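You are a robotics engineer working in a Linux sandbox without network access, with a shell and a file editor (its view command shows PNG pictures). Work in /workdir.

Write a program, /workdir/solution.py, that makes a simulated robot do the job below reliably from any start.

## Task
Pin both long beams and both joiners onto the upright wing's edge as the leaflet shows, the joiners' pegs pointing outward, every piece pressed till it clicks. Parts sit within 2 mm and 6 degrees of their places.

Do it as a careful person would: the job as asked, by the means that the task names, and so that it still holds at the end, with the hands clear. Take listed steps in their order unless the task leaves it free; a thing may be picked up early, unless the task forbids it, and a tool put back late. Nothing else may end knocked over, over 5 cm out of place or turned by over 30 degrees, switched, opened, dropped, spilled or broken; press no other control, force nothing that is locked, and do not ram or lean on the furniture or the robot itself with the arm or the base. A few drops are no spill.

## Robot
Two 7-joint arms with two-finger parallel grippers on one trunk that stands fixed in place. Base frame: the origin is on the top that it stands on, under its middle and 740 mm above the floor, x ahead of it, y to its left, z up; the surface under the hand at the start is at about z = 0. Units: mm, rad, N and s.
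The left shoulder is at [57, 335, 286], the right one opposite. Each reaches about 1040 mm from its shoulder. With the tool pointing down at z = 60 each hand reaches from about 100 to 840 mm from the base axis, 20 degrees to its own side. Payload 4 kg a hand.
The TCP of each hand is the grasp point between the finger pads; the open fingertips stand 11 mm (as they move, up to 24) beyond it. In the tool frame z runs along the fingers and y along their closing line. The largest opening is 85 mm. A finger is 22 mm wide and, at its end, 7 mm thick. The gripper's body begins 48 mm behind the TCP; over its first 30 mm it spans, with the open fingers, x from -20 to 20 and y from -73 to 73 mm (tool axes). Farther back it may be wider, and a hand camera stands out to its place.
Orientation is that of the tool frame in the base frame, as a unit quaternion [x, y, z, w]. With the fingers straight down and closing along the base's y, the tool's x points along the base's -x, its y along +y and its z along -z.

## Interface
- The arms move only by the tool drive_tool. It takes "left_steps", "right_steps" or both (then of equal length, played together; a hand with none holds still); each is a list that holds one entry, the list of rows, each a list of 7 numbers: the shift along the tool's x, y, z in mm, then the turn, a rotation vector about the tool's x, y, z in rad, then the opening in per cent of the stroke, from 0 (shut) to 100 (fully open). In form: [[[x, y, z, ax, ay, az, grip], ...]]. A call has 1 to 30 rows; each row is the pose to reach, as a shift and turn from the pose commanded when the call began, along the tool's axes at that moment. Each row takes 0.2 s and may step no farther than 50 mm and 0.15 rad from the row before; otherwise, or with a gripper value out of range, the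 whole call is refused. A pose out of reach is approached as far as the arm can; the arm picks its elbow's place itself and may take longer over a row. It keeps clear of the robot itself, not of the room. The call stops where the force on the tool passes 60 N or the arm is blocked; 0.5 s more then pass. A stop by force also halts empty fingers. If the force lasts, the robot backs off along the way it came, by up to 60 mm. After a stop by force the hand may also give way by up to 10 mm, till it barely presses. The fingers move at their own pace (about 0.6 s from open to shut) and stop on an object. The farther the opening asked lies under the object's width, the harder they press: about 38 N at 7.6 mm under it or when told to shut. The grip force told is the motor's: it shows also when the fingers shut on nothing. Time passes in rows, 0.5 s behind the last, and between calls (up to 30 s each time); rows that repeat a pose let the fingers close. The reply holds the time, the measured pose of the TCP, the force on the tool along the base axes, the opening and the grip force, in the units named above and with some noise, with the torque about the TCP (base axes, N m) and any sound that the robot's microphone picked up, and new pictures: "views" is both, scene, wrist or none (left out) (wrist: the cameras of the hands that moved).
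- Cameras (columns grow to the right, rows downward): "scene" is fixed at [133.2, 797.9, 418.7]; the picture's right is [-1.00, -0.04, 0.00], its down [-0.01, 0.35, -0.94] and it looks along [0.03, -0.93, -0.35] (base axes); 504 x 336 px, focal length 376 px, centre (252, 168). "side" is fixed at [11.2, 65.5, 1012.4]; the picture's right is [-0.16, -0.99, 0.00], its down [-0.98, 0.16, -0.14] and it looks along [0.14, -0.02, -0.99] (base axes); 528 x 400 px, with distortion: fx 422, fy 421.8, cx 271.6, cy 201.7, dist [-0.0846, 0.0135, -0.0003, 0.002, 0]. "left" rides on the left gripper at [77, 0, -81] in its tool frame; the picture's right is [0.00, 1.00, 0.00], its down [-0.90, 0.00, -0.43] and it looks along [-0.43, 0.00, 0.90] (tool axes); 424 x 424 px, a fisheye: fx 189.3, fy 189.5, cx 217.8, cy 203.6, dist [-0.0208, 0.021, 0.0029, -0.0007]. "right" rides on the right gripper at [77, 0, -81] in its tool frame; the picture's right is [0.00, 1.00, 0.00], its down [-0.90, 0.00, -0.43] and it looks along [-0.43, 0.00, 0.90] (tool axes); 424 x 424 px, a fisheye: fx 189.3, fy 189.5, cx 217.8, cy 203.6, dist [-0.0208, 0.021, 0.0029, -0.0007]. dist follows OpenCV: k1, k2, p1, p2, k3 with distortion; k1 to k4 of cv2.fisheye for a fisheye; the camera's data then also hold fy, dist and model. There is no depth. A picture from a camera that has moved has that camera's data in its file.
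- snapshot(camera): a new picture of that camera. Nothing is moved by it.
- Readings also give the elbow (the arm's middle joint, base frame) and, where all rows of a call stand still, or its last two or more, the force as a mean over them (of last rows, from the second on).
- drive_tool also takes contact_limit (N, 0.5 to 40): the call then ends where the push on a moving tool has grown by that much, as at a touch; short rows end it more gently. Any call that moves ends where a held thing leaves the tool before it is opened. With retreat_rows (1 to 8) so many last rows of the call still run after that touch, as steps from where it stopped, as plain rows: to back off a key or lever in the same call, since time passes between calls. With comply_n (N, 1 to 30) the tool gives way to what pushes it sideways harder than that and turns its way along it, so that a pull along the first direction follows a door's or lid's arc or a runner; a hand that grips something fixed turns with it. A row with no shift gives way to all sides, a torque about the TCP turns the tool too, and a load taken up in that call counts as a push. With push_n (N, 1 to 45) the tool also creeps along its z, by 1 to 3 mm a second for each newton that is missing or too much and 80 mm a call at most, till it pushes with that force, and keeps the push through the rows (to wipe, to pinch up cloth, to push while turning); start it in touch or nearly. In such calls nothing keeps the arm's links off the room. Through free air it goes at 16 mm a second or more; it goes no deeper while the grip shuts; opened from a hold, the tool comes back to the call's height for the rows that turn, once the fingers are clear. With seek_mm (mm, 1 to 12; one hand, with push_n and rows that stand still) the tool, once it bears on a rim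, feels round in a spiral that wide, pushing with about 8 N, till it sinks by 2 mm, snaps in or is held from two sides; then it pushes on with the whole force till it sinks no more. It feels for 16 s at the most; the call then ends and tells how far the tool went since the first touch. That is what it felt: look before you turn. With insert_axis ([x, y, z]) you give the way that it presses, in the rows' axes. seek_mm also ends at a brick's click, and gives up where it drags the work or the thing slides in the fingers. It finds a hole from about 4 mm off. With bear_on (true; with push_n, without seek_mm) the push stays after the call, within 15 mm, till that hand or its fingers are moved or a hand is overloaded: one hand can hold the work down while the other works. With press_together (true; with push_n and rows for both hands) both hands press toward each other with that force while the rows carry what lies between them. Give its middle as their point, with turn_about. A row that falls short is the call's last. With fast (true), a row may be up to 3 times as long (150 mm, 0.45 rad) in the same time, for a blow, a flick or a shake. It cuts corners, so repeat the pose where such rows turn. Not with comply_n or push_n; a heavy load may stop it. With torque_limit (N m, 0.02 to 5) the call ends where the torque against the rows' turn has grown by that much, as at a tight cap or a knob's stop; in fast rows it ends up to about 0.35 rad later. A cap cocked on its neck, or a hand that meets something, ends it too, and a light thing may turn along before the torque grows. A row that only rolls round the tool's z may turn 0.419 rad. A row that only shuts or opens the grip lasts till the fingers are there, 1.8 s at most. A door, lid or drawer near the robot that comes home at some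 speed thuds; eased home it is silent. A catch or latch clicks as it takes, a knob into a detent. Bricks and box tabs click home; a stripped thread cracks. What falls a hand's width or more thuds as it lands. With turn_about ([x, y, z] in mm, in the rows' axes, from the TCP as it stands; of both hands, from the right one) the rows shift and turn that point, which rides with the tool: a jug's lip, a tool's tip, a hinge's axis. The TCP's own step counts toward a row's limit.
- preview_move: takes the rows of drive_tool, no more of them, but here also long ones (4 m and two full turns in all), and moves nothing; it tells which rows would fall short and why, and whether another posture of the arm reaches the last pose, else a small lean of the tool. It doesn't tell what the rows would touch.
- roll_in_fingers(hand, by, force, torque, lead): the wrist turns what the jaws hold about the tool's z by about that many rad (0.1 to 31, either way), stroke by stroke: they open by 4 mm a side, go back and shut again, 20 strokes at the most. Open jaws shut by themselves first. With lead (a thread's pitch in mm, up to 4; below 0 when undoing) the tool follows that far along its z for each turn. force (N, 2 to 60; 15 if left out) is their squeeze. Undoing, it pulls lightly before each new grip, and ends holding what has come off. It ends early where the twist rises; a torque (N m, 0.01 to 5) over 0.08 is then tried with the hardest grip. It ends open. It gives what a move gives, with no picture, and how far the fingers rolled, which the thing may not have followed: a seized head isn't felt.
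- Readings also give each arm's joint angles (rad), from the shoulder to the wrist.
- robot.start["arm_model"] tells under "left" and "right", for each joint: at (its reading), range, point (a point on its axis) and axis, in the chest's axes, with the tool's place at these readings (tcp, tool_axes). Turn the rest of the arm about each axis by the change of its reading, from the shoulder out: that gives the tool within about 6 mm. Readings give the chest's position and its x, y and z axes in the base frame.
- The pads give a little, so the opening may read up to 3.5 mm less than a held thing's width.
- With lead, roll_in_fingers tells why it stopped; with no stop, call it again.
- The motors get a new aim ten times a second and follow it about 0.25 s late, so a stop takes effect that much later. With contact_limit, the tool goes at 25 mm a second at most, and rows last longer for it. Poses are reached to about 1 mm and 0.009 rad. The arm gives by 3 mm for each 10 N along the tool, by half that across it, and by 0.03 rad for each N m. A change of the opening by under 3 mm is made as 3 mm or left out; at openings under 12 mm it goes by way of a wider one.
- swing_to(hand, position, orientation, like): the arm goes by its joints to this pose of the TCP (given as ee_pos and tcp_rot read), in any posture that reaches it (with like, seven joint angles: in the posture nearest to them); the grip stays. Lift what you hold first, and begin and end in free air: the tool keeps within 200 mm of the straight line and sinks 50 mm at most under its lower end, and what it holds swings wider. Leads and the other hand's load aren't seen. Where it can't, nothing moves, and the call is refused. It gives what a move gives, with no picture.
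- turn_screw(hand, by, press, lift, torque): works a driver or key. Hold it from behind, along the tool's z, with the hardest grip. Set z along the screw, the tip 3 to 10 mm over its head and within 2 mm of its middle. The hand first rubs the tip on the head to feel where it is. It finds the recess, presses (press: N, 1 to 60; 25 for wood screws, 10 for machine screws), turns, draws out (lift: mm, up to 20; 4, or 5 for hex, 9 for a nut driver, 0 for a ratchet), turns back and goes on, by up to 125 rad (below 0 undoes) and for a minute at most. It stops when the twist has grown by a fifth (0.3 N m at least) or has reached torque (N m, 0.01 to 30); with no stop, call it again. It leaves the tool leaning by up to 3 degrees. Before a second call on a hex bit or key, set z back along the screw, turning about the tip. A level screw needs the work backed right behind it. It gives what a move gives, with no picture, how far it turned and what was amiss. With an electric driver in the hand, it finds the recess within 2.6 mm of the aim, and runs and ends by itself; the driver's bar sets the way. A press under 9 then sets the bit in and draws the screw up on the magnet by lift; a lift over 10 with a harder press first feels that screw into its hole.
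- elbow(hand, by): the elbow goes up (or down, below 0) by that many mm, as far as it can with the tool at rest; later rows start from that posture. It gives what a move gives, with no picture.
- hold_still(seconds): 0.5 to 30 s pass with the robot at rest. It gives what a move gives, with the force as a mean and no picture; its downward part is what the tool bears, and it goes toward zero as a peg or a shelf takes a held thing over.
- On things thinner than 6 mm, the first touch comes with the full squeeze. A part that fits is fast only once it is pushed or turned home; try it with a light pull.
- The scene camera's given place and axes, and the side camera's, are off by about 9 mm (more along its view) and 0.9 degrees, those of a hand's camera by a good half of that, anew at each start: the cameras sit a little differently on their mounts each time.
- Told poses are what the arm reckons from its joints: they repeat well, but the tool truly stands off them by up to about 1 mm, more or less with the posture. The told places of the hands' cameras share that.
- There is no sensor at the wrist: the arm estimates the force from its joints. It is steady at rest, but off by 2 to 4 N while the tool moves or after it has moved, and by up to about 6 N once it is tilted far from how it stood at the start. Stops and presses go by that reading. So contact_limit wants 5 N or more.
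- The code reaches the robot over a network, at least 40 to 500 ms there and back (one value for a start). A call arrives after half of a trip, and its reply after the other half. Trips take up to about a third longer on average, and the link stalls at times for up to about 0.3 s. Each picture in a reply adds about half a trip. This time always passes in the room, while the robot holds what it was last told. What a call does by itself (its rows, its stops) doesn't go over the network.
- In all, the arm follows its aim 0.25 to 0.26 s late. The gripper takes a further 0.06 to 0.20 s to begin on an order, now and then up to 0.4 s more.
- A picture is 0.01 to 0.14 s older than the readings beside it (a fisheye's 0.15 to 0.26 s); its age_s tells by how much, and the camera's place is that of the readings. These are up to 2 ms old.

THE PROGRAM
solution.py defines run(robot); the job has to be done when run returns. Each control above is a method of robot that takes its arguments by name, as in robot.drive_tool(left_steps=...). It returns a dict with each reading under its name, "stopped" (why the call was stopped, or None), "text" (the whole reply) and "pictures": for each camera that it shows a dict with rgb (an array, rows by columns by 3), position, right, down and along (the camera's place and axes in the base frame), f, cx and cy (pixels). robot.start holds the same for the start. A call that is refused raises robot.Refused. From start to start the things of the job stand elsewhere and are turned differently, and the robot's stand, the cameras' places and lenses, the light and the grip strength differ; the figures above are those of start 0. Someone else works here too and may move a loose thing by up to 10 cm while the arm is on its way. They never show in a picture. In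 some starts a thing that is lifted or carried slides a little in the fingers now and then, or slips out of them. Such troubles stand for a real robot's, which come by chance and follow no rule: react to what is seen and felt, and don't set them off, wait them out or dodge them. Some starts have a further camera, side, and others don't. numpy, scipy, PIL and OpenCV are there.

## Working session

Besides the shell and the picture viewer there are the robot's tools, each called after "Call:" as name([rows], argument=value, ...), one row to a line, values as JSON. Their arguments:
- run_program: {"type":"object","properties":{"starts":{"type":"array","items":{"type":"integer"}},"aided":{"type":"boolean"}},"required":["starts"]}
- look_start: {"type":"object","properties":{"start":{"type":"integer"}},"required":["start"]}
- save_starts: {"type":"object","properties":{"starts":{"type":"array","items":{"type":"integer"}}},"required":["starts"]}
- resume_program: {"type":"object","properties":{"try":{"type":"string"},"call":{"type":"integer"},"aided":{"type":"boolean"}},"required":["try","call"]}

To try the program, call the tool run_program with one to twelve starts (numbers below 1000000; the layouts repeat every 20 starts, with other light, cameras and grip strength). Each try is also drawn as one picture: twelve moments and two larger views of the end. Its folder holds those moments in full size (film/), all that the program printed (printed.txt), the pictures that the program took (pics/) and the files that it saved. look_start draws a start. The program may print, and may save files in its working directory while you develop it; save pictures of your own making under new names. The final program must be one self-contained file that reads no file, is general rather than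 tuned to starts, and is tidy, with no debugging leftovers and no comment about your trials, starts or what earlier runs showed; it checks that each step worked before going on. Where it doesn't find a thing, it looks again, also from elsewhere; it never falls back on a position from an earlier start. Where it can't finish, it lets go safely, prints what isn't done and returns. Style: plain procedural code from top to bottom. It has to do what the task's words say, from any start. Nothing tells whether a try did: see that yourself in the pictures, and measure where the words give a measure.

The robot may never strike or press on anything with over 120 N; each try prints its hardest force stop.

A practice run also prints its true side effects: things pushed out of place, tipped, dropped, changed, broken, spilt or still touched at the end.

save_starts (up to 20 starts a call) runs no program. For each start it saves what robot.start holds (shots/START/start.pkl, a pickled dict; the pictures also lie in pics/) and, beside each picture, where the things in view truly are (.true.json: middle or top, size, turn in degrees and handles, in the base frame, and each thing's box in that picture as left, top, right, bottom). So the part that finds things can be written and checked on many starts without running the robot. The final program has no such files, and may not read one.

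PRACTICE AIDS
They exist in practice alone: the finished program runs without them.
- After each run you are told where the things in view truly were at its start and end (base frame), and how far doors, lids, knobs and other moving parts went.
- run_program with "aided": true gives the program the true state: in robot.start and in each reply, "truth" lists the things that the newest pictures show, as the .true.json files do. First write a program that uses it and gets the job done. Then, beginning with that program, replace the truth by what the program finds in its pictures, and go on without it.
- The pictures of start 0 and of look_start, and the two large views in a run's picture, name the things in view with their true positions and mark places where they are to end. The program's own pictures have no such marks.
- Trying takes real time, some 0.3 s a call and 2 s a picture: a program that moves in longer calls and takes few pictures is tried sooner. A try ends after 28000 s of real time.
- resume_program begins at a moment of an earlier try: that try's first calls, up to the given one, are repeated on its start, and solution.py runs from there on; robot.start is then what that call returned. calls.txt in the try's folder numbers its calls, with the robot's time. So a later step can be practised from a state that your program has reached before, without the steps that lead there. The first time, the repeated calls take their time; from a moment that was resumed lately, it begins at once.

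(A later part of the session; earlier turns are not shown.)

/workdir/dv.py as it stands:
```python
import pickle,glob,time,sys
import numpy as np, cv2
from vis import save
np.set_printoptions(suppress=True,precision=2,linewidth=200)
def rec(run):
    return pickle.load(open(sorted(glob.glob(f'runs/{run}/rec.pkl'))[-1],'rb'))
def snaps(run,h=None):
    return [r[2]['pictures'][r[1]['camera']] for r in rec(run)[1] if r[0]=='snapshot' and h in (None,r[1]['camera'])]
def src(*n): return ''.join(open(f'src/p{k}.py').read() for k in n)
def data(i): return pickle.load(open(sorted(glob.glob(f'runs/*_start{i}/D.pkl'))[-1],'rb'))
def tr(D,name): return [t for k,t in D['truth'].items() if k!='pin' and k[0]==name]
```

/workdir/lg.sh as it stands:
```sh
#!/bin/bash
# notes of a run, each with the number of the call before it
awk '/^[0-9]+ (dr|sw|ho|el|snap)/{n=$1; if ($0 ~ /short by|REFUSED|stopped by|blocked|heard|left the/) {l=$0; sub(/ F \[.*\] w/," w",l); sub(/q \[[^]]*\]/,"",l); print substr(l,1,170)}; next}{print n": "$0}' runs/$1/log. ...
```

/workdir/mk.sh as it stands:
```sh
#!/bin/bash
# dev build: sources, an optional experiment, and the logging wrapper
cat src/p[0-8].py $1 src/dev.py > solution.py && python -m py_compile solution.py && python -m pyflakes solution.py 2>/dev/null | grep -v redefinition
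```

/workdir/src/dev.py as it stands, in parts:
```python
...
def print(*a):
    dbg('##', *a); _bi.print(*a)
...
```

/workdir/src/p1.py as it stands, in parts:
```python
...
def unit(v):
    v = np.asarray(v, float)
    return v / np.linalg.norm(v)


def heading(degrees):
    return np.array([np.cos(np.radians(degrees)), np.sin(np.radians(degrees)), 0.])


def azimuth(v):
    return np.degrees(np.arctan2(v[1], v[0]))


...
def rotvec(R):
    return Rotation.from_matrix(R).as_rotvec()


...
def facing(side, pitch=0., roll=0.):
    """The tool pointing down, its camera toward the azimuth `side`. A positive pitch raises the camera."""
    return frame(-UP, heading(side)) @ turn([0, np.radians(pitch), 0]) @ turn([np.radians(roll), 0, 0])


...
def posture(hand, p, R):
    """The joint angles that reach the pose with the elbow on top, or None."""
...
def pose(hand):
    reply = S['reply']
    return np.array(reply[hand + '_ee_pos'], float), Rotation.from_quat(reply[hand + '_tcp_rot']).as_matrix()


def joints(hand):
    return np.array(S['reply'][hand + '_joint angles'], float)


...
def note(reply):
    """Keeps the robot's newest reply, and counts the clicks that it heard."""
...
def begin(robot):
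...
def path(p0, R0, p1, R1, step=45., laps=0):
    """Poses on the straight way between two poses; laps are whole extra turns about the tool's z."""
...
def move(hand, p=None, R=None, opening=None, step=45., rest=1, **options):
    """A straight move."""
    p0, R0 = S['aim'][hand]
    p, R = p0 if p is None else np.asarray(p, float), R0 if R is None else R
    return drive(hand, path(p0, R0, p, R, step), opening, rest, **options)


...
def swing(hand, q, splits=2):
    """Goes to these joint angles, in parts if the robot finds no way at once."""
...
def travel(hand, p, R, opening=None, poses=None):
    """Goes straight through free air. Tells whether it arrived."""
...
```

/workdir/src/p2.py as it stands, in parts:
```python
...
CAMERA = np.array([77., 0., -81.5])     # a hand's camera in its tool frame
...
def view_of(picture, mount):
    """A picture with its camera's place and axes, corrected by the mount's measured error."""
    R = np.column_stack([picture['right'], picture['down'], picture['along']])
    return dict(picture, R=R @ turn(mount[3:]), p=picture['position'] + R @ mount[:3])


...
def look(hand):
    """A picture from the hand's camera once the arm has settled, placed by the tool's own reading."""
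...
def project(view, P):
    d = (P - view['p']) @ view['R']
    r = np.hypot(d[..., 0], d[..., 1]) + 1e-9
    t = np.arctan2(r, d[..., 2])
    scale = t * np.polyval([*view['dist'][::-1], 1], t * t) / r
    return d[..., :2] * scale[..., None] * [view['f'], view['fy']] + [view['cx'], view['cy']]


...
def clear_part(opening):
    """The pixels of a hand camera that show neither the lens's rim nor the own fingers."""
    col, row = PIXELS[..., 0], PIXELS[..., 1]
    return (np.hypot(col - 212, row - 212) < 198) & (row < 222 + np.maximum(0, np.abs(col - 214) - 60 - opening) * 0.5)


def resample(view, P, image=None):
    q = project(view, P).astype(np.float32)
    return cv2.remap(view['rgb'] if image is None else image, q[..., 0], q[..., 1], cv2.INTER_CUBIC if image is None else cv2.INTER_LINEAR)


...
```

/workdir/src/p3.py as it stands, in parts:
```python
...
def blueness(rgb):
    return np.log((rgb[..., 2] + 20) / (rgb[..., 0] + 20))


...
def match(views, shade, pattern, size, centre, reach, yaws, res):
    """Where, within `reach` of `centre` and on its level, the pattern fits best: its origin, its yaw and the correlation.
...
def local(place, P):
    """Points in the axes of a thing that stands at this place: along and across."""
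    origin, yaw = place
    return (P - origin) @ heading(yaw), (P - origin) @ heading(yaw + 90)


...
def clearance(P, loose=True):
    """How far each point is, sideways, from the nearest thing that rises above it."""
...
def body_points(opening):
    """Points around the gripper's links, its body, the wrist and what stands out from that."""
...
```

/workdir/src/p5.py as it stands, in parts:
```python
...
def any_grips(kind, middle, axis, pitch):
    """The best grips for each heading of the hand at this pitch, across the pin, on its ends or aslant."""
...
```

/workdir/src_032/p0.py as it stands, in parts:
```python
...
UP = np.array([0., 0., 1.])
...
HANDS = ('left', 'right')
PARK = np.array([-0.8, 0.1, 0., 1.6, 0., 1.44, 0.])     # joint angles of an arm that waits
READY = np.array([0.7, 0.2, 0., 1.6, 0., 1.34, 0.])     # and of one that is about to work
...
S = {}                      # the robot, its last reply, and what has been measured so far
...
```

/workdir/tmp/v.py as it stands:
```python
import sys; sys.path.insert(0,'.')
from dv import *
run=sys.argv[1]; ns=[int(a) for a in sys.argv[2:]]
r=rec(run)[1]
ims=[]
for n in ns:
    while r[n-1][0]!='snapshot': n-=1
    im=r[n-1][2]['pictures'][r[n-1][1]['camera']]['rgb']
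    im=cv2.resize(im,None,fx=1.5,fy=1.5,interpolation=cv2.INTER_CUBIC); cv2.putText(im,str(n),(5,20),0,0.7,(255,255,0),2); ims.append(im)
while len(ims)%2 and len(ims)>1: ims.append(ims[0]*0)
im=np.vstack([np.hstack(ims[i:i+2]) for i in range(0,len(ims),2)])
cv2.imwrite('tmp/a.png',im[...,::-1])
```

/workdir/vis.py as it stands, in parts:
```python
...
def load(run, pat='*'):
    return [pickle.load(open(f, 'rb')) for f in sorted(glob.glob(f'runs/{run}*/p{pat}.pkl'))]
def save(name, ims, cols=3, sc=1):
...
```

View /workdir/tmp/b.png

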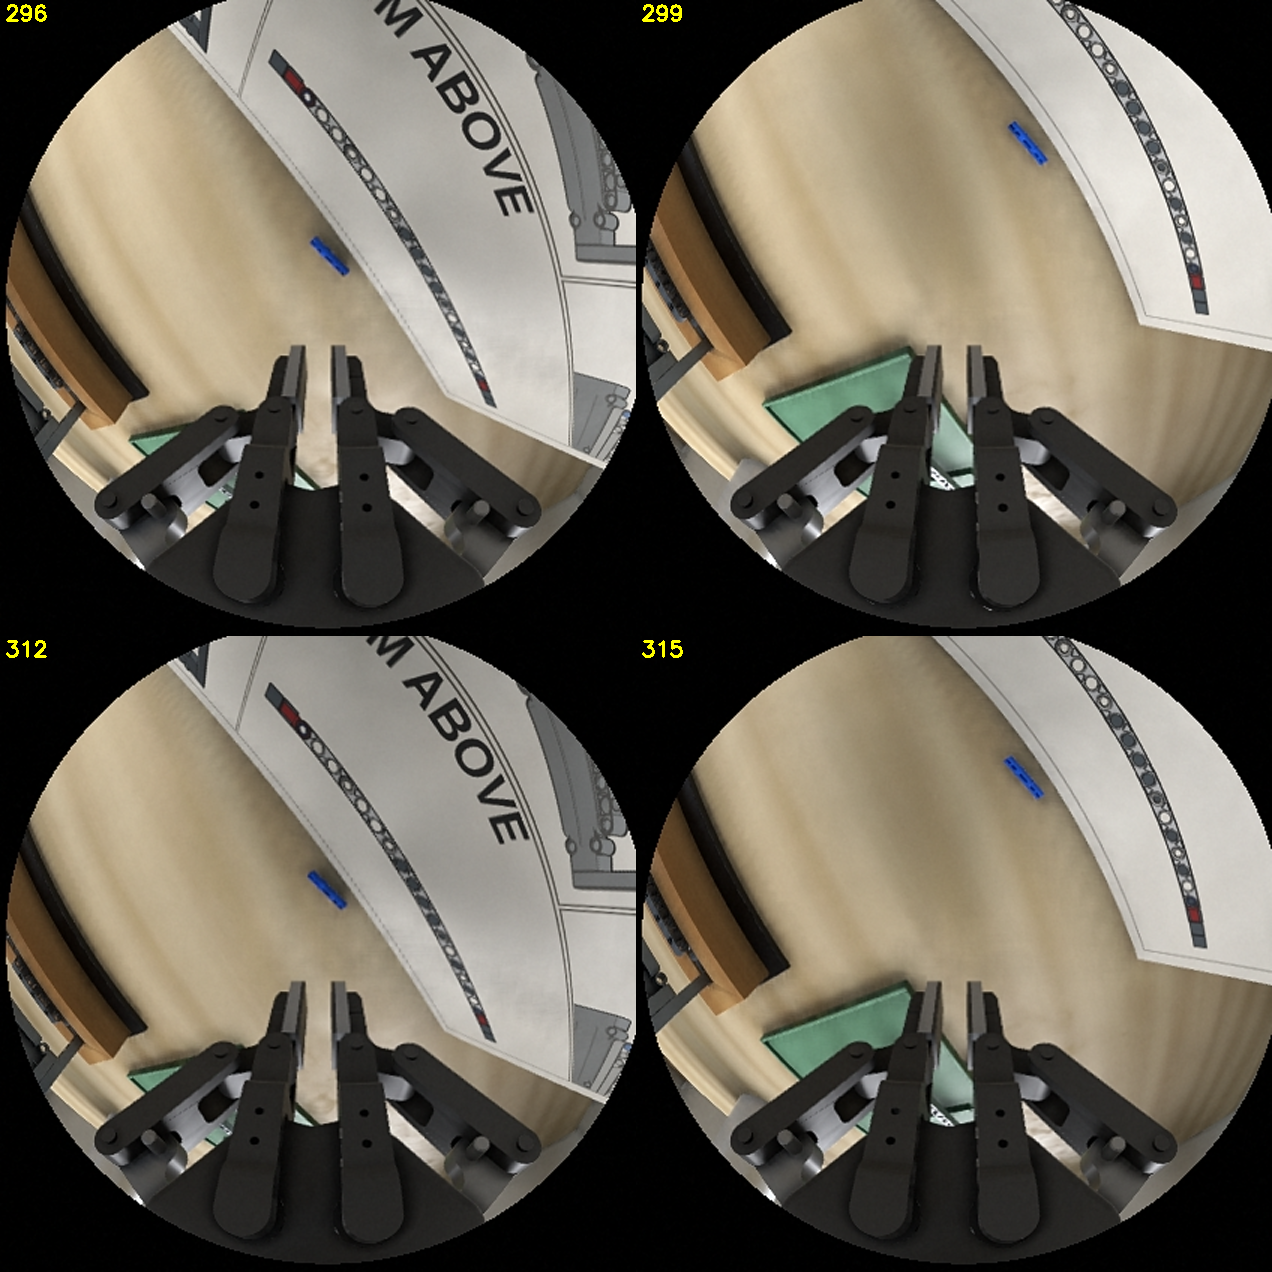

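View /workdir/tmp/a.png

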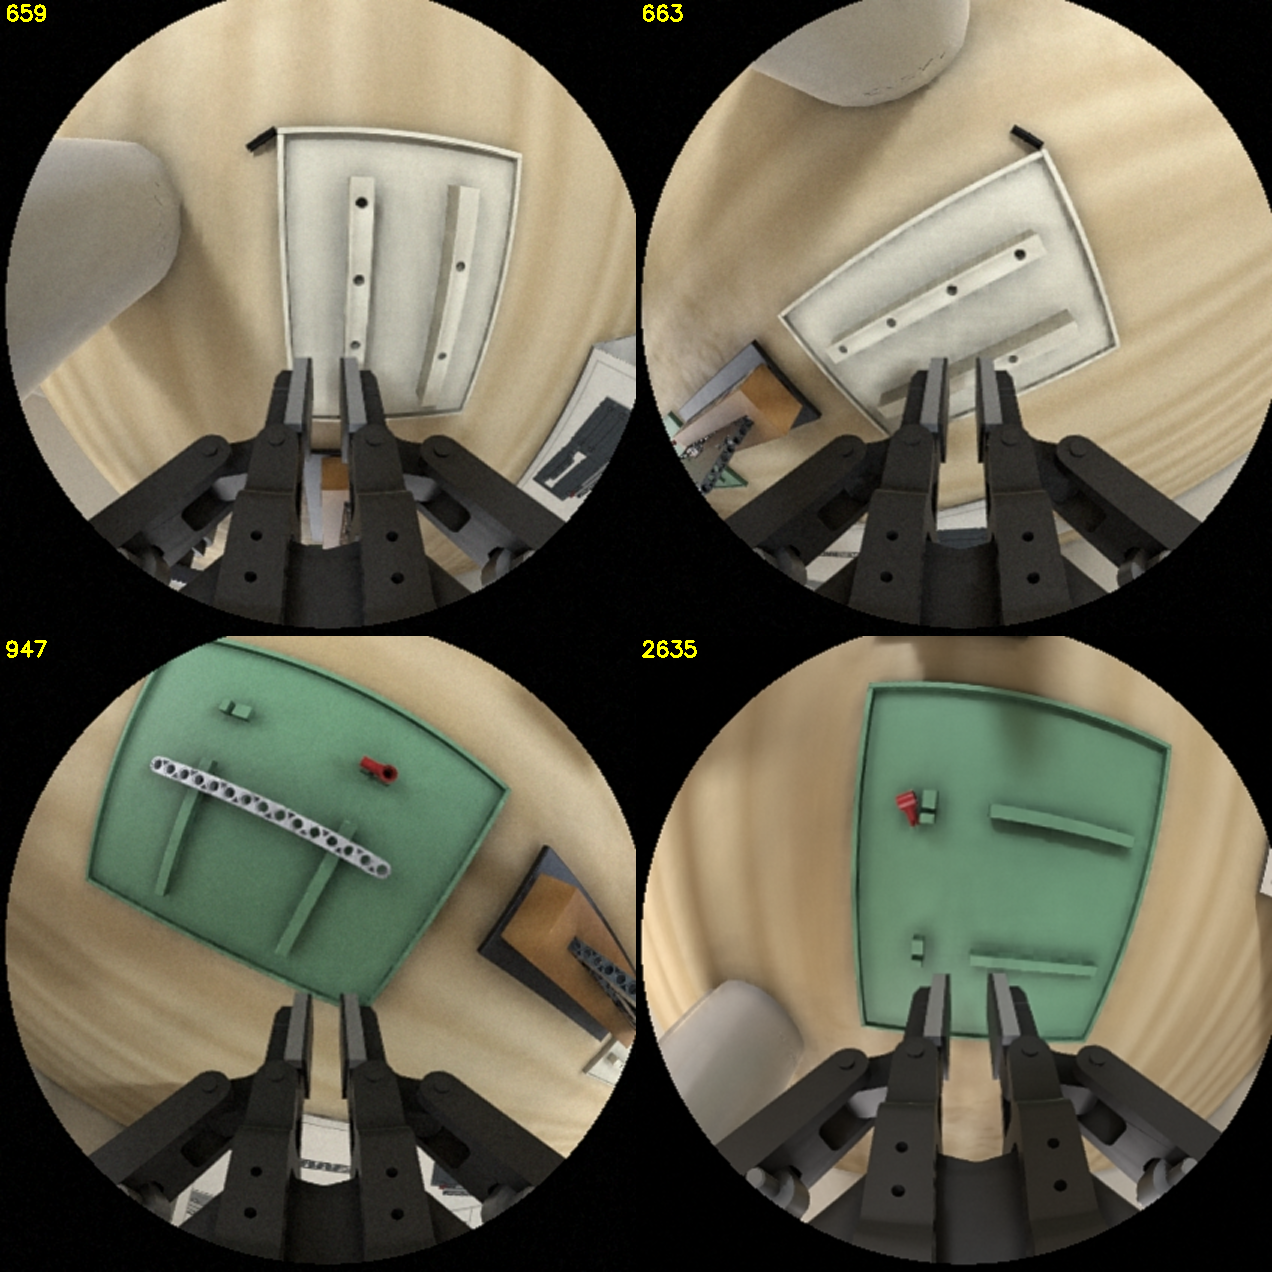

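```bash
cd /workdir && ./lg.sh 040_start107 | awk -F'[: ]' '$1>=940 && $1<=2470' | grep -A4 -B1 "grip risk" | cut -c1-160 | head -40; echo; ./lg.sh 035_start7 | grep -A5 -E "pin short \[15[0-9.]* +36" | cut -c1-160 | head -20; echo; ./lg.sh 040_start107 | awk -F'[: ]' '$1>=2653 && $1<=3120' | grep -E "joiner|grip|width|laid|heard" | cut -c1-160 | head -50
```

```text
1351: pin short [ 206.6 -181.3 48.4] [0.29 0.24 0.92] 0.91 []
1351: grip risk 0.00 side 40 pitch 0 open 11 [ 206.6 -181.3 62.7]
1356: touch False [ 0.5 -0.4 -4.6]
1359: width 0
1364: tray (array([220.48752816,280.25430755,19. ]),(-90.1)) 0.9101227
1375: pin short [ 195.9 -175.7 14.7] [-0.27 0.53 -0.81] 0.79 []
1375: grip risk 0.00 side 117 pitch 0 open 11 [ 195.9 -175.7 24.7]
1381: touch True [-0.4 -1.2 16.2]
1382: width 11.8
1387: tray (array([219.98752816,280.55430755,19. ]),(-90.1)) 0.91788155
1396: pin short [ 215.5 -184.8 58.7] [-0.27 0.21 0.94] 0.78 []
--
2036: pin short [ 238.5 -163.7 27.4] [-0.07 0.33 -0.94] 0.73 []
2036: grip risk 0.00 side 102 pitch 0 open 11 [ 238.5 -163.7 43.7]
2041: touch True [ 0.2 -0.9 0.4]
2044: width 0
2051: tray (array([220.48752816,280.35430755,19. ]),(-90.1)) 0.92122805
2060: pin short [ 239.6 -166.1 -11.7] [0.05 0.38 0.92] 0.54 []
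--
2221: pin short [ 244.1 -167. 21.9] [-0.19 0.05 0.98] 0.75 []
2221: grip risk 0.05 side -15 pitch -20 open 11 [ 247.9 -168. 35.5]
2226: touch True [0.6 0.5 8.2]
2227: width 10.7
2233: tray (array([220.08752816,280.15430755,19. ]),(-90.1)) 0.8198365
2246: pin short [ 245. -166.4 21.6] [-0.05 0.11 0.99] 0.57 []
--
2367: pin short [202.2 123.9 39.1] [-0.1 0.96 -0.26] 0.84 []
2367: grip risk 0.00 side -90 pitch 0 open 0 [202.2 146.5 143.7]
2369: sweep 0.11 [202.2 146.5 143.7] [ -0. -10. 0.]
2372: touch False [ 0.6 0.1 -4.9]
2378: tray (array([220.18752816,280.75430755,19. ]),(-90.1)) 0.90833604
2387: pin short [202.2 116.9 5. ] [0. 0. 1.] 0 []

385: pin short [152.6 361.7 1.9] [0.88 0.48 0.03] 0.96 [([152,361,3],-68,96)]
385: grip risk 0.69 side 129 pitch 40 open 23 [157.1 356.1 26.1]
385: grip risk 0.74 side 129 pitch 40 open 20 [157.1 356.1 26.1]
388: tray (array([220.15145328,274.74495109,19. ]),(-90.4)) 0.87640804
394: pin short [152.6 361.7 3. ] [0.87 0.44 0.22] 0.97 [([152,361,3],-68,96)]
394: grip risk 0.70 side 127 pitch 40 open 23 [157. 355.9 26.1]
394: grip risk 0.75 side 127 pitch 40 open 20 [157. 355.9 26.1]
394: grip risk 5.99 side 137 pitch 40 open 23 [157.9 356.8 26.1]
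394: grip risk 6.04 side 137 pitch 40 open 20 [157.9 356.8 26.1]
406: pin short [288.4 125.8 2.3] [ 0.21 0.96 -0.2 ] 0.98 [([288,126,3],169,96)]
--
477: pin short [152.8 361.6 2.1] [0.88 0.48 0.03] 0.97 [([152,361,3],-68,96)]
477: grip risk 0.69 side 129 pitch 40 open 23 [157.3 356. 26.1]
477: grip risk 0.74 side 129 pitch 40 open 20 [157.3 356. 26.1]
480: tray (array([220.15145328,274.74495109,19. ]),(-90.4)) 0.9034958
486: pin short [152.7 361.7 2.9] [0.85 0.43 0.3 ] 0.97 [([152,361,3],-68,96)]
486: grip risk 0.70 side 127 pitch 40 open 23 [157. 355.9 26.1]
486: grip risk 0.75 side 127 pitch 40 open 20 [157. 355.9 26.1]
486: grip risk 5.99 side 137 pitch 40 open 23 [157.9 356.8 26.1]
486: grip risk 6.04 side 137 pitch 40 open 20 [157.9 356.8 26.1]

2689: joiner [329.7 -8.5 12.5] -246 0.15 True 0.24 [(J[327,-5,13],114,10)]
2689: grip risk 0.00 side 114 pitch -5 open 16 [326.8 -2. 29.8]
2695: width 15.9
2749: joiner [329.1 -9. 20. ] -245.6 0.16 True 0.17 [(J[327,-5,13],114,10)]
2749: grip risk 0.00 side 114 pitch 0 open 16 [329.1 -9. 37.8]
2756: width 7.8
2763: laid [315. 15. 1.]
2763: TROUBLE the joiner does not come to lie where and as it can be taken
2803: joiner [305.4 17.4 20. ] -301.8 -0.04 True 1.09 [(J[308,21,14],57,88)]
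2803: joiner [305.6 17.8 20. ] -301.8 0.13 False 1.05 [(J[308,21,14],57,88)]
2803: grip risk 0.00 side -32 pitch 0 open 23 [314.2 17.4 37.8]
2809: width 22.9
2859: joiner [305.8 16.9 20. ] -301.6 -0.04 True 1.1 [(J[308,21,14],57,88)]
2859: joiner [306. 17.1 20. ] -301 0.13 False 1.07 [(J[308,21,14],57,88)]
2859: grip risk 0.00 side -31 pitch 0 open 23 [314.6 16.9 37.8]
2866: width 23.3
2877: TROUBLE no joiner is to be found
2920: joiner [305.6 17.5 20. ] -301.8 -0.03 True 1.05 [(J[308,21,14],57,88)]
2920: joiner [305.7 17.8 20. ] -302.2 0.13 False 1.02 [(J[308,21,14],57,88)]
2920: grip risk 0.00 side 148 pitch 0 open 23 [301.6 25.3 37.8]
2927: width 15.9
2936: laid [315. 15. 1.]
2936: TROUBLE the joiner does not come to lie where and as it can be taken
2973: joiner [303.8 32.5 12.5] -247.2 -0 True 1.09 [(J[301,37,14],112,92)]
2973: joiner [303.8 32.6 20. ] -246.8 0.14 False 1.1 [(J[301,37,14],112,92)]
2973: grip risk 0.00 side 23 pitch 0 open 23 [309. 39.4 37.8]
2982: width 22.9
2995: joiner [302.3 38.8 20. ] -248.6 0.01 True 0.99 [(J[300,43,14],110,92)]
2995: joiner [302.1 39.2 20. ] -249 0.14 False 1.04 [(J[300,43,14],110,92)]
2995: grip risk 0.00 side 21 pitch 0 open 23 [307.6 45.8 37.8]
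3002: width 15.9
3009: laid [315. 15. 1.]
3009: TROUBLE the joiner does not come to lie where and as it can be taken
3046: joiner [318.3 7. 20. ] -172.4 0.11 True 0.16 [(J[314,6,14],-173,9)]
3046: grip risk 0.00 side -172 pitch 0 open 16 [318.3 7. 37.8]
3052: width 15.9
3101: joiner [318.4 6.4 20. ] -172.8 0.1 True 0.16 [(J[314,6,14],-173,9)]
3101: grip risk 0.00 side -173 pitch 0 open 16 [318.4 6.4 37.8]
3107: width 16.3
3118: TROUBLE no joiner is to be found
```

```bash
cd /workdir && cat > ex20.py <<'EOF'


def run(robot):
    begin(robot)
    for hand in HANDS: move(hand, np.r_[pose(hand)[0][:2], 400])
    swing('left', PARK); swing('right', READY + [0, 0, 0, 0, 0, 0, -1.5])
    col = np.array([57., 335, 0])
    for ang in (15, -40):
        for side in (0, 90, 180, -90):
            R = facing(side + ang)
            p = col + 220 * heading(ang) + 150 * UP
            q = posture('right', p, R)
            if q is None: p = col + 220 * heading(ang - 15) + 150 * UP; q = posture('right', p, R)
            if q is None: print('none', ang, side); continue
            swing('right', q); move('right', opening=12, rest=3)
            p0, R0 = S['aim']['right']
            ds = [200 - 5 * i for i in range(30)]
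            rows = [np.r_[R0.T @ (col + d * heading(ang) + 25 * UP - p0), rotvec(R0.T @ R), 14].tolist() for d in ds]
            rep = robot.preview_move(right_steps=[rows])
            print(ang, side, rep['text'][:420])
    R = facing(150); q = posture('right', np.array([260., 200, 150]), R); swing('right', q)
    for p, R in (([260, 200, 150], facing(150, 30)), ([260, 330, 150], facing(180, 30)), ([260, 250, 300], facing(160, 50))):
        travel('right', np.array(p, float), R); look('right')
    robot.snapshot(camera='scene')
    travel('right', np.array([151., 167, 60]), facing(100)); print(joints('right').round(2), S['reply']['right_elbow'])
    rep = robot.elbow(hand='right', by=-120); note(rep); print(joints('right').round(2), rep['right_elbow'], rep['right_ee_pos'], rep['time'], rep['text'][-200:])
    rep = robot.elbow(hand='right', by=300); note(rep); print(joints('right').round(2), rep['right_elbow'], rep['right_ee_pos'], rep['time'], rep['text'][-200:])
EOF
./mk.sh ex20.py
```

```text
(no output)
```

Call:
run_program(starts=[7], aided=true)

```text
start 7: the program ran to its end; ended at 76 s after 32 calls; force stops 0; side effects: none; picture: runs/041_start7/film.png
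truly, at the start (base frame, mm): long pin middle [265.0, 322.0, 8.0], turned -25.0 degrees; long pin middle [260.0, 276.0, 8.0], turned 108.0 degrees; short pin middle [152.0, 361.0, 3.0], turned -68.0 degrees; long beam middle [227.0, -210.0, 16.0], turned -90.0 degrees; long beam middle [267.0, -210.0, 16.0], turned -90.0 degrees; joiner middle [190.0, -176.0, 16.0], turned -90.0 degrees; joiner middle [190.0, -246.0, 16.0], turned -90.0 degrees; wing leaflet middle [516.0, 39.0, 133.0], turned -85.0 degrees; upright wing middle [200.0, 40.0, 58.0], turned -90.0 degrees; slotted holder middle [200.0, 40.0, 19.0], turned -90.0 degrees
truly, at the end (base frame, mm): long pin middle [265.0, 322.0, 8.0], turned -25.0 degrees; long pin middle [260.0, 276.0, 8.0], turned 108.0 degrees; short pin middle [290.0, 362.0, 3.0], turned -150.0 degrees; short pin middle [230.0, 319.0, 8.0], turned 20.0 degrees; short pin middle [212.0, 277.0, 8.0], turned -122.0 degrees; short pin middle [152.0, 361.0, 3.0], turned -68.0 degrees; long beam middle [227.0, -210.0, 16.0], turned -90.0 degrees; long beam middle [267.0, -210.0, 16.0], turned -90.0 degrees; joiner middle [190.0, -176.0, 16.0], turned -90.0 degrees; joiner middle [190.0, -246.0, 16.0], turned -90.0 degrees; upright wing middle [200.0, 40.0, 58.0], turned -90.0 degrees; pin tray middle [219.0, 273.0, 10.0], turned -91.0 degrees; slotted holder middle [200.0, 40.0, 19.0], turned -90.0 degrees; wing leaflet middle [516.0, 39.0, 133.0], turned -85.0 degrees; beam tray middle [230.0, -210.0, 7.0], turned -90.0 degrees
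none 15 0
none 15 90
none 15 180
none 15 -90
-40 0 right hand would fall short: row 18, 19, 20, 21, 22, 23, 24, 25, 26, 27, 28, 29, 30 (row 18: the arm would meet the other arm; short by 5.0 mm and 0.0 rad; no clear posture reaches the last pose from here)
-40 90 right hand would fall short: row 17, 18, 19, 20, 21, 22, 23, 24, 25, 26, 27, 28, 29, 30 (row 17: the arm would meet the robot's body; short by 5.0 mm and 0.0 rad; no clear posture reaches the last pose from here)
-40 180 right hand would fall short: row 10, 11, 12, 13, 14, 15, 16, 17, 18, 19, 20, 21, 22, 23, 24, 25, 26, 27, 28, 29, 30 (row 10: the arm would meet the robot's body; short by 3.0 mm and 0.0 rad; no clear posture reaches the last pose from here)
-40 -90 right hand would fall short: row 17, 18, 19, 20, 21, 22, 23, 24, 25, 26, 27, 28, 29, 30 (row 17: the arm would meet the other arm; short by 6.0 mm and 0.0 rad; no clear posture reaches the last pose from here)
[ 1.52  0.75  0.21  1.63 -0.2   0.78  0.52] [80.9, -43.1, 593.0]
[ 0.79  1.12 -1.18  1.6   1.1   1.21 -0.47] [329.9, -68.9, 475.2] [150.5, 167.1, 59.5] 73.5 joint angles: [0.794, 1.119, -1.183, 1.599, 1.101, 1.208, -0.469]
right_elbow: [329.9, -68.9, 475.2]
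chest position: [-0.1, -0.3, 285.8]
chest axes: [[1.0, 0.0, 0.0], [0.0, 1.0, 0.0], [0.0, 0.0, 1.0]]
[ 1.2   0.78 -0.31  1.62  0.31  0.8   0.1 ] [172.3, -59.0, 587.8] [150.4, 167.2, 59.8] 76.1 
right_elbow: [172.3, -59.0, 587.8]
right hand out of reach, approached as far as the arm can: row 1
chest position: [-0.1, -0.3, 285.8]
chest axes: [[1.0, 0.0, 0.0], [0.0, 1.0, 0.0], [0.0, 0.0, 1.0]]
```

```bash
cd /workdir && python tmp/v.py 040_start107 2689 2803 2973 3046; grep -E "^(264[5-9]|265[0-2]) " runs/040_start107/log.txt | cut -c1-150
```

```text
2645 drL 4292 5 [199.3, -170.9, 59.9] F [3.0, 0.1, -3.4] w 15.9 q   
2646 drL 4295 12 [311.7, -5.4, 62.0] F [1.2, 0.2, -2.1] w 15.9 q [-1.5, -1.5, -2.0, 1.1, -0.4, 1.8, -2.1]  
2647 hoR 4296 0 [307.6, -583.2, 354.6] F [-2.0, -2.5, 0.0] w 14.1 q [-0.7, 0.1, 0.1, 1.6, -0.0, 1.4, 0.0]  
2648 drL 4298 4 [311.3, -5.1, 42.4] F [-0.2, 1.7, -1.9] w 15.9 q  {'contact_limit': 6} 
2649 drL 4299 18 [312.3, -5.1, 40.4] F [-0.1, 1.3, -0.4] w 15.9 q [-1.5, -1.5, -2.0, 1.0, -0.4, 1.8, -2.1] {'contact_limit': 6} stopped in row 5 (left
2650 drL 4300 2 [310.9, -5.9, 41.2] F [0.9, 2.0, -2.1] w 15.9 q   
2651 drL 4302 4 [311.1, -5.8, 41.3] F [0.6, 2.1, -2.7] w 21.8 q   
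2652 drL 4304 5 [311.2, -5.7, 71.3] F [3.1, 0.1, -3.9] w 21.8 q   
```

View /workdir/tmp/a.png

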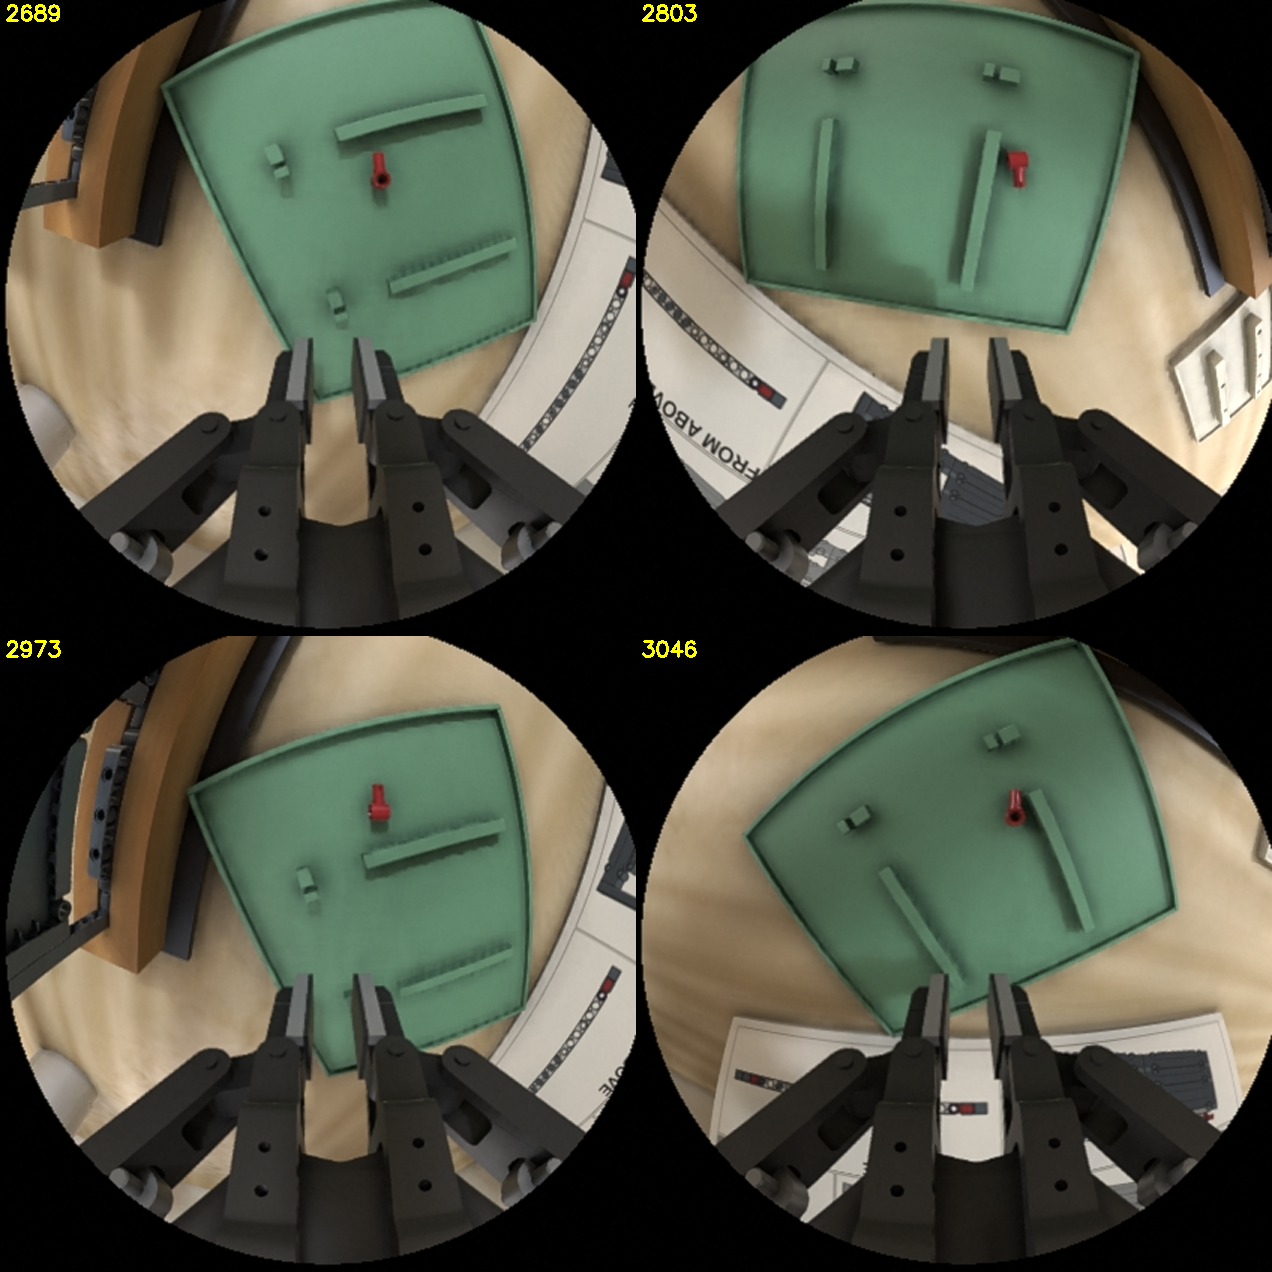

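```bash
cd /workdir && cat > tmp/ds.py <<'EOF'
import sys, glob, re, pickle, numpy as np
rows=[]
for d in sorted(glob.glob('runs/0[34]*_start*')):
    try: L=open(d+'/log.txt').read().split('\n')
    except: continue
    piece=''; out=[]; n=0; parts=0
    for i,l in enumerate(L):
        if l.startswith('CK'): piece=l[9:-1][:26]
        if 'heard: snap' in l: n+=1; parts+= ('beam' in piece and 'pin' not in piece) or 'joiner' in piece
        if 'left the tool' in l or 'heard: thud' in l:
            m=re.match(r'(\d+) (\w+) (\d+) (\d+) (\[[^]]*\])',l); out.append('%s %s %s %s'%(m[1],m[2],piece,m[5]))
    if out: print(d[5:], 'clicks',n,'parts',parts); [print('    ',o) for o in out]
EOF
python tmp/ds.py
```

```text
030_start1 clicks 0 parts 0
     279 drR set_pin ('long', 0) 6 [314.0, -57.3, 110.4]
031_start1 clicks 1 parts 0
     209 drR set_pin ('long', 17) 18 [208.5, 136.6, 44.2]
031_start3 clicks 10 parts 4
     621 drR set_pin ('short', 3) 59 [210.7, 105.2, 48.1]
     680 drR set_pin ('short', 3) 59 [215.7, 106.4, 48.4]
032_start7 clicks 4 parts 0
     88 drR set_pin ('long', 0) 6 [263.0, 321.9, 61.4]
     605 drL set_pin ('short', 11) 42 [234.7, 151.1, 165.7]
033_start15 clicks 10 parts 4
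     295 drR set_pin ('long', 17) 17 [123.3, 160.1, 341.1]
     751 drL set_pin ('short', 11) 59 [253.9, 219.2, 155.7]
     784 drR set_pin ('short', 11) 59 [173.1, 204.6, 64.9]
     1074 drL set_pin ('short', 3) 98 [264.9, 346.8, 144.3]
     1075 drL set_pin ('short', 3) 98 [264.7, 346.9, 144.5]
033_start18 clicks 1 parts 0
     165 drL set_pin ('long', 0) 6 [264.5, 146.0, 149.8]
033_start19 clicks 10 parts 4
     291 drL set_pin ('long', 17) 20 [289.2, 176.4, 161.3]
033_start7 clicks 3 parts 0
     249 drL set_pin ('long', 17) 16 [282.9, 236.9, 155.9]
     620 swR set_pin ('short', 11) 56 [356.5, 14.6, 340.2]
034_start15 clicks 0 parts 0
     51 drR  [348.4, 197.4, 34.7]
     229 drR  [113.0, 149.0, 34.4]
     251 drR  [118.0, 149.4, 34.6]
     295 drR  [115.1, 149.0, 33.6]
035_start18 clicks 1 parts 0
     165 drL the left long pin 6 [227.9, -13.1, 154.9]
     305 drR the left long pin 6 [360.4, 149.7, 63.7]
035_start7 clicks 10 parts 4
     371 drL the short pin left of the  [286.6, 242.1, 155.6]
     760 drL the left short pin in the  [281.3, 234.2, 158.2]
040_start118 clicks 1 parts 0
     404 drR the right long pin 18 [186.6, 142.3, 61.6]
040_start119 clicks 1 parts 0
     266 swR the right long pin 19 [354.7, -71.4, 316.4]
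040_start18 clicks 10 parts 4
     857 drL the right short pin in the [265.6, 180.4, 150.1]
```

```bash
cd /workdir && cat dv.py && cat > tmp/g1.py <<'EOF'
import sys; sys.path.insert(0,'.')
from dv import *
import pickle, time
exec(src(0,1,2,3,4,5))
def dbg(*a): pass
S.update(pickle.load(open('runs/040_start107/ck_649.pkl','rb'))[0])
S['loose']=[]
m=np.array([152.1,361.3,2.8]); ax=unit([0.87,0.49,0])
print(S['place'])
for pitch in (0,10,-10,20,-20,30,-30,40,-40):
    t=time.time()
    G=sorted(any_grips('short',m,ax,pitch),key=lambda g:g[0])
    print('pitch',pitch,round(time.time()-t,1))
    k=0
    for risk,p,R,o in G:
        P=p+body_points(o)@R.T
        c=clearance(P-6*UP); w=np.linalg.norm(p-309*R[:,2]-S['arm']['right']['point'][1])
        if risk<3 and c.min()>-15 and w<745 and k<5:
            k+=1; print('   risk %.2f side %.0f o %.0f clear %.0f at'%(risk,azimuth(R[:,0]),o,c.min()),body_points(o)[c.argmin()].round(),'wrist %.0f'%w,[posture('right',p+UP*z,R) is not None for z in (0,50)])
EOF
python tmp/g1.py
```

```text
import pickle,glob,time,sys
import numpy as np, cv2
from vis import save
np.set_printoptions(suppress=True,precision=2,linewidth=200)
def rec(run):
    return pickle.load(open(sorted(glob.glob(f'runs/{run}/rec.pkl'))[-1],'rb'))
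def snaps(run,h=None):
    return [r[2]['pictures'][r[1]['camera']] for r in rec(run)[1] if r[0]=='snapshot' and h in (None,r[1]['camera'])]
def src(*n): return ''.join(open(f'src/p{k}.py').read() for k in n)
def data(i): return pickle.load(open(sorted(glob.glob(f'runs/*_start{i}/D.pkl'))[-1],'rb'))
def tr(D,name): return [t for k,t in D['truth'].items() if k!='pin' and k[0]==name]
{'leaflet': (array([418.,  30.,   8.]), np.float64(-85.5)), 'wing': (array([199.96,  44.7 , 102.  ]), np.float64(-89.95)), 'pin tray': (array([219.79, 281.05,  19.  ]), np.float64(-89.69999999999999)), 'beam tray': (array([ 266.5 , -209.66,   20.  ]), np.float64(-90.6))}
pitch 0 0.6
pitch 10 0.3
pitch -10 0.3
   risk 2.35 side 19 o 11 clear -11 at [-56.   0. -78.] wrist 724 [False, False]
   risk 2.44 side 19 o 14 clear -11 at [-56.   0. -78.] wrist 725 [False, False]
pitch 20 0.3
pitch -20 0.3
pitch 30 0.3
pitch -30 0.3
pitch 40 0.3
pitch -40 0.3
```

```bash
cd /workdir && cat > tmp/g2.py <<'EOF'
import sys; sys.path.insert(0,'.')
from dv import *
exec(src(0,1,2,3,4))
r=rec('041_start7')[1]; ims=[]
for name,kw,rep in r:
    if name=='snapshot' and kw['camera']=='right':
        v=view_of(rep['pictures']['right'],np.zeros(6)); im=cv2.resize(v['rgb'],None,fx=1.5,fy=1.5,interpolation=cv2.INTER_CUBIC)
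        for z in (0,100,200,286):
            for rad,col in ((45,(0,255,0)),(62,(255,0,0))):
                q=project(v,np.array([[57,335,z]+rad*heading(a) for a in range(0,361,5)]))*1.5+0.25
                cv2.polylines(im,[np.round(q).astype(np.int32)],False,col,1)
        ims.append(im)
save('tmp/a.png',ims,3)
EOF
python tmp/g2.py
```

```text
(no output)
```

View /workdir/tmp/a.png

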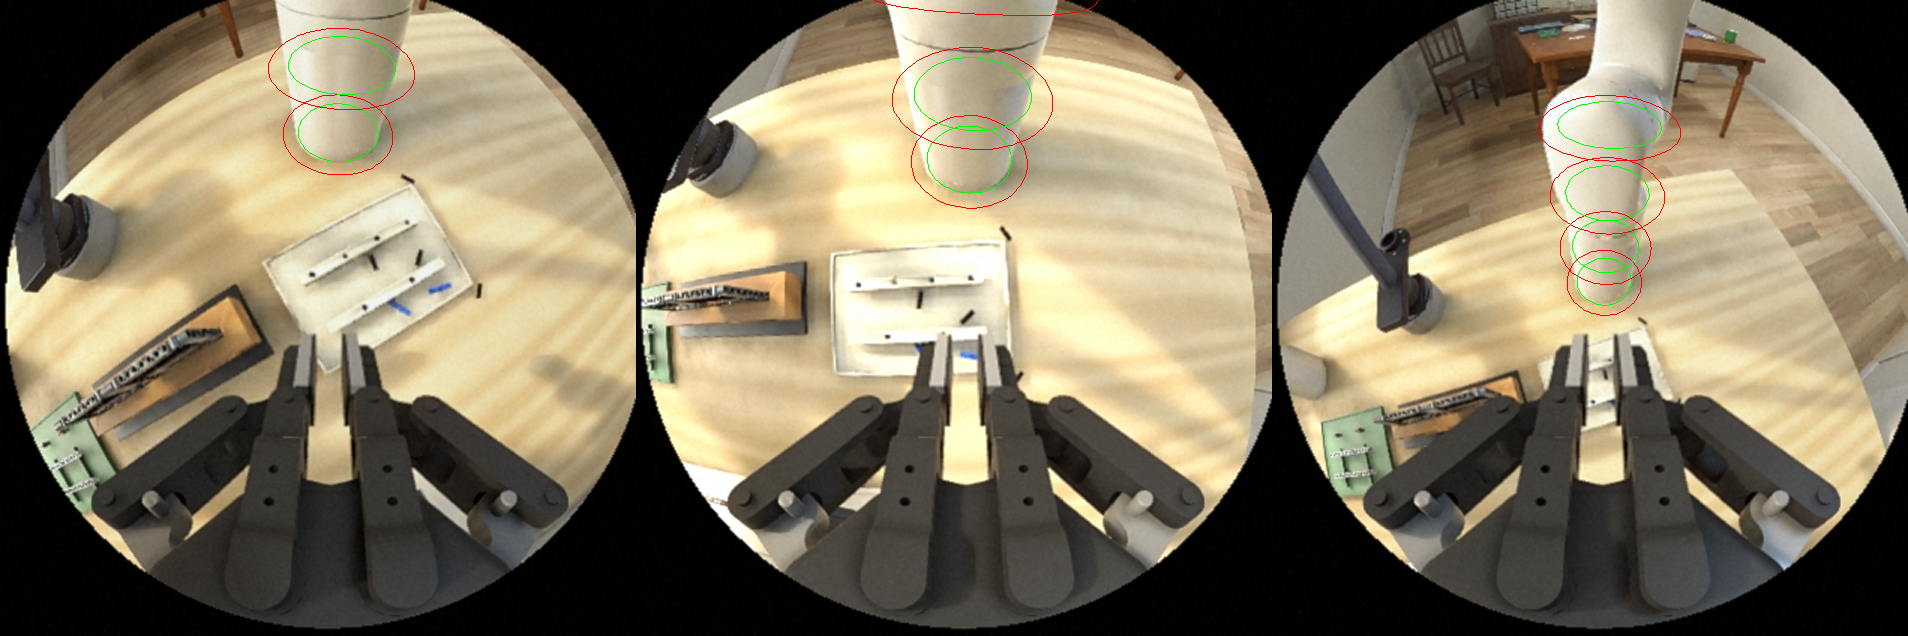

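```bash
cd /workdir && cat > tmp/g3.py <<'EOF'
import sys; sys.path.insert(0,'.')
from dv import *
import pickle
exec(src(0,1,2,3,4,5))
def dbg(*a): pass
S.update(pickle.load(open('runs/040_start119/ck_198.pkl','rb'))[0])
r=rec('040_start119')[1]
print(S['place'])
print([t for t in rec('040_start119')[0]['truth'] if 'leaflet' in t['name']])
V=[]
for n in range(285,316):
    if r[n-1][0]=='snapshot':
        pic=r[n-1][2]['pictures']['right']; rep=r[n-2][2]
        p=np.array(rep['right_ee_pos']); R=Rotation.from_quat(rep['right_tcp_rot']).as_matrix()
        V.append(view_of(dict(pic,position=p+R@CAMERA,clear=clear_part(12)),S['mount']['right']))
o,yaw=S['place']['leaflet']
for v in V:
    a=np.arange(60,120,1.); b=np.arange(-30,30,0.2)
    out=[]
    for z in (0,4,8,12):
        P=o*[1,1,0]+z*UP+a[:,None,None]*heading(yaw)+b[None,:,None]*heading(yaw+90)
        s=np.median(blueness(resample(v,P).astype(np.float32)),0); g=np.gradient(cv2.GaussianBlur(s[:,None],(0,0),3)[:,0])
        out.append(round(b[g.argmax()],1))
    print(np.round(local((o,yaw),v['p'])),v['p'][2].round(),out)
print(local((o,yaw),np.array([455.8,-140.7,3])))
# all runs: estimate against truth
import glob
for d in sorted(glob.glob('runs/040_*')+glob.glob('runs/036_*')):
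    D=pickle.load(open(sorted(glob.glob(d+'/ck_*.pkl'))[0],'rb'))[0]
    t=[t for t in pickle.load(open(d+'/rec.pkl','rb'))[0]['truth'] if 'leaflet' in t['name']][0]
    print(d,np.round(local((np.array(t['centre'],float),t['yaw']),D['place']['leaflet'][0]),1),D['place']['leaflet'][1]-t['yaw'],t['size'])
EOF
python tmp/g3.py
```

```text
{'leaflet': (array([445., -54.,   8.]), np.float64(-78.0)), 'wing': (array([250.38, -55.6 , 102.  ]), np.float64(-89.85)), 'pin tray': (array([269.89, 180.37,  19.  ]), np.float64(-90.0))}
[{'name': 'wing leaflet', 'centre': [542.0, -35.0, 133.0], 'size': [420.0, 193.0, 265.0], 'yaw': -79.0, 'tilt': 0, 'foot_top_z': [0.0, 265.0]}]
[-409.  -31.] 230.0 [np.float64(-9.4), np.float64(-10.0), np.float64(-9.6), np.float64(1.0)]
[ -77. -101.] 230.0 [np.float64(4.0), np.float64(2.2), np.float64(0.2), np.float64(-1.6)]
[117.   2.] 137.0 [np.float64(1.4), np.float64(1.4), np.float64(1.4), np.float64(1.4)]
[55. 14.] 137.0 [np.float64(1.0), np.float64(1.4), np.float64(1.8), np.float64(2.2)]
[ 84. -42.] 137.0 [np.float64(3.6), np.float64(2.2), np.float64(0.8), np.float64(-0.6)]
[-265. -122.] 170.0 [np.float64(-7.8), np.float64(-10.6), np.float64(-12.6), np.float64(-4.4)]
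[120.   4.] 138.0 [np.float64(1.2), np.float64(1.4), np.float64(1.4), np.float64(1.6)]
[58. 14.] 137.0 [np.float64(1.0), np.float64(1.4), np.float64(1.8), np.float64(2.2)]
[ 86. -42.] 138.0 [np.float64(3.6), np.float64(2.2), np.float64(1.0), np.float64(-0.4)]
(np.float64(87.05084324445274), np.float64(-7.461949505974621))
runs/036_start11 [   4.1 -100.4] 1.5 [420.0, 193.0, 265.0]
runs/036_start12 [ -1.1 -99.3] 1.0 [420.0, 193.0, 265.0]
runs/036_start14 [  1.6 -98.1] 1.0 [420.0, 193.0, 265.0]
runs/036_start16 [  2.8 -97.6] 0.0 [420.0, 193.0, 265.0]
runs/036_start17 [ -7.3 -99.2] -0.5 [420.0, 193.0, 265.0]
runs/036_start18 [  2. -98.] 0.5 [420.0, 193.0, 265.0]
runs/036_start2 [ -5.  -98.1] 0.5 [420.0, 193.0, 265.0]
runs/036_start9 [   5.3 -100.8] 2.0 [420.0, 193.0, 265.0]
runs/040_start101 [  2.5 -98. ] -0.5 [420.0, 193.0, 265.0]
runs/040_start103 [  -5.7 -100.7] -0.5 [420.0, 193.0, 265.0]
runs/040_start107 [  0.4 -98.4] -0.5 [420.0, 193.0, 265.0]
runs/040_start114 [  -4.5 -100.9] -0.5 [420.0, 193.0, 265.0]
runs/040_start115 [ -5.8 -99.4] 0.0 [420.0, 193.0, 265.0]
runs/040_start118 [  2. -98.] 0.5 [420.0, 193.0, 265.0]
runs/040_start119 [  0.1 -98.8] 1.0 [420.0, 193.0, 265.0]
runs/040_start18 [ -0.9 -97.3] 0.5 [420.0, 193.0, 265.0]
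```

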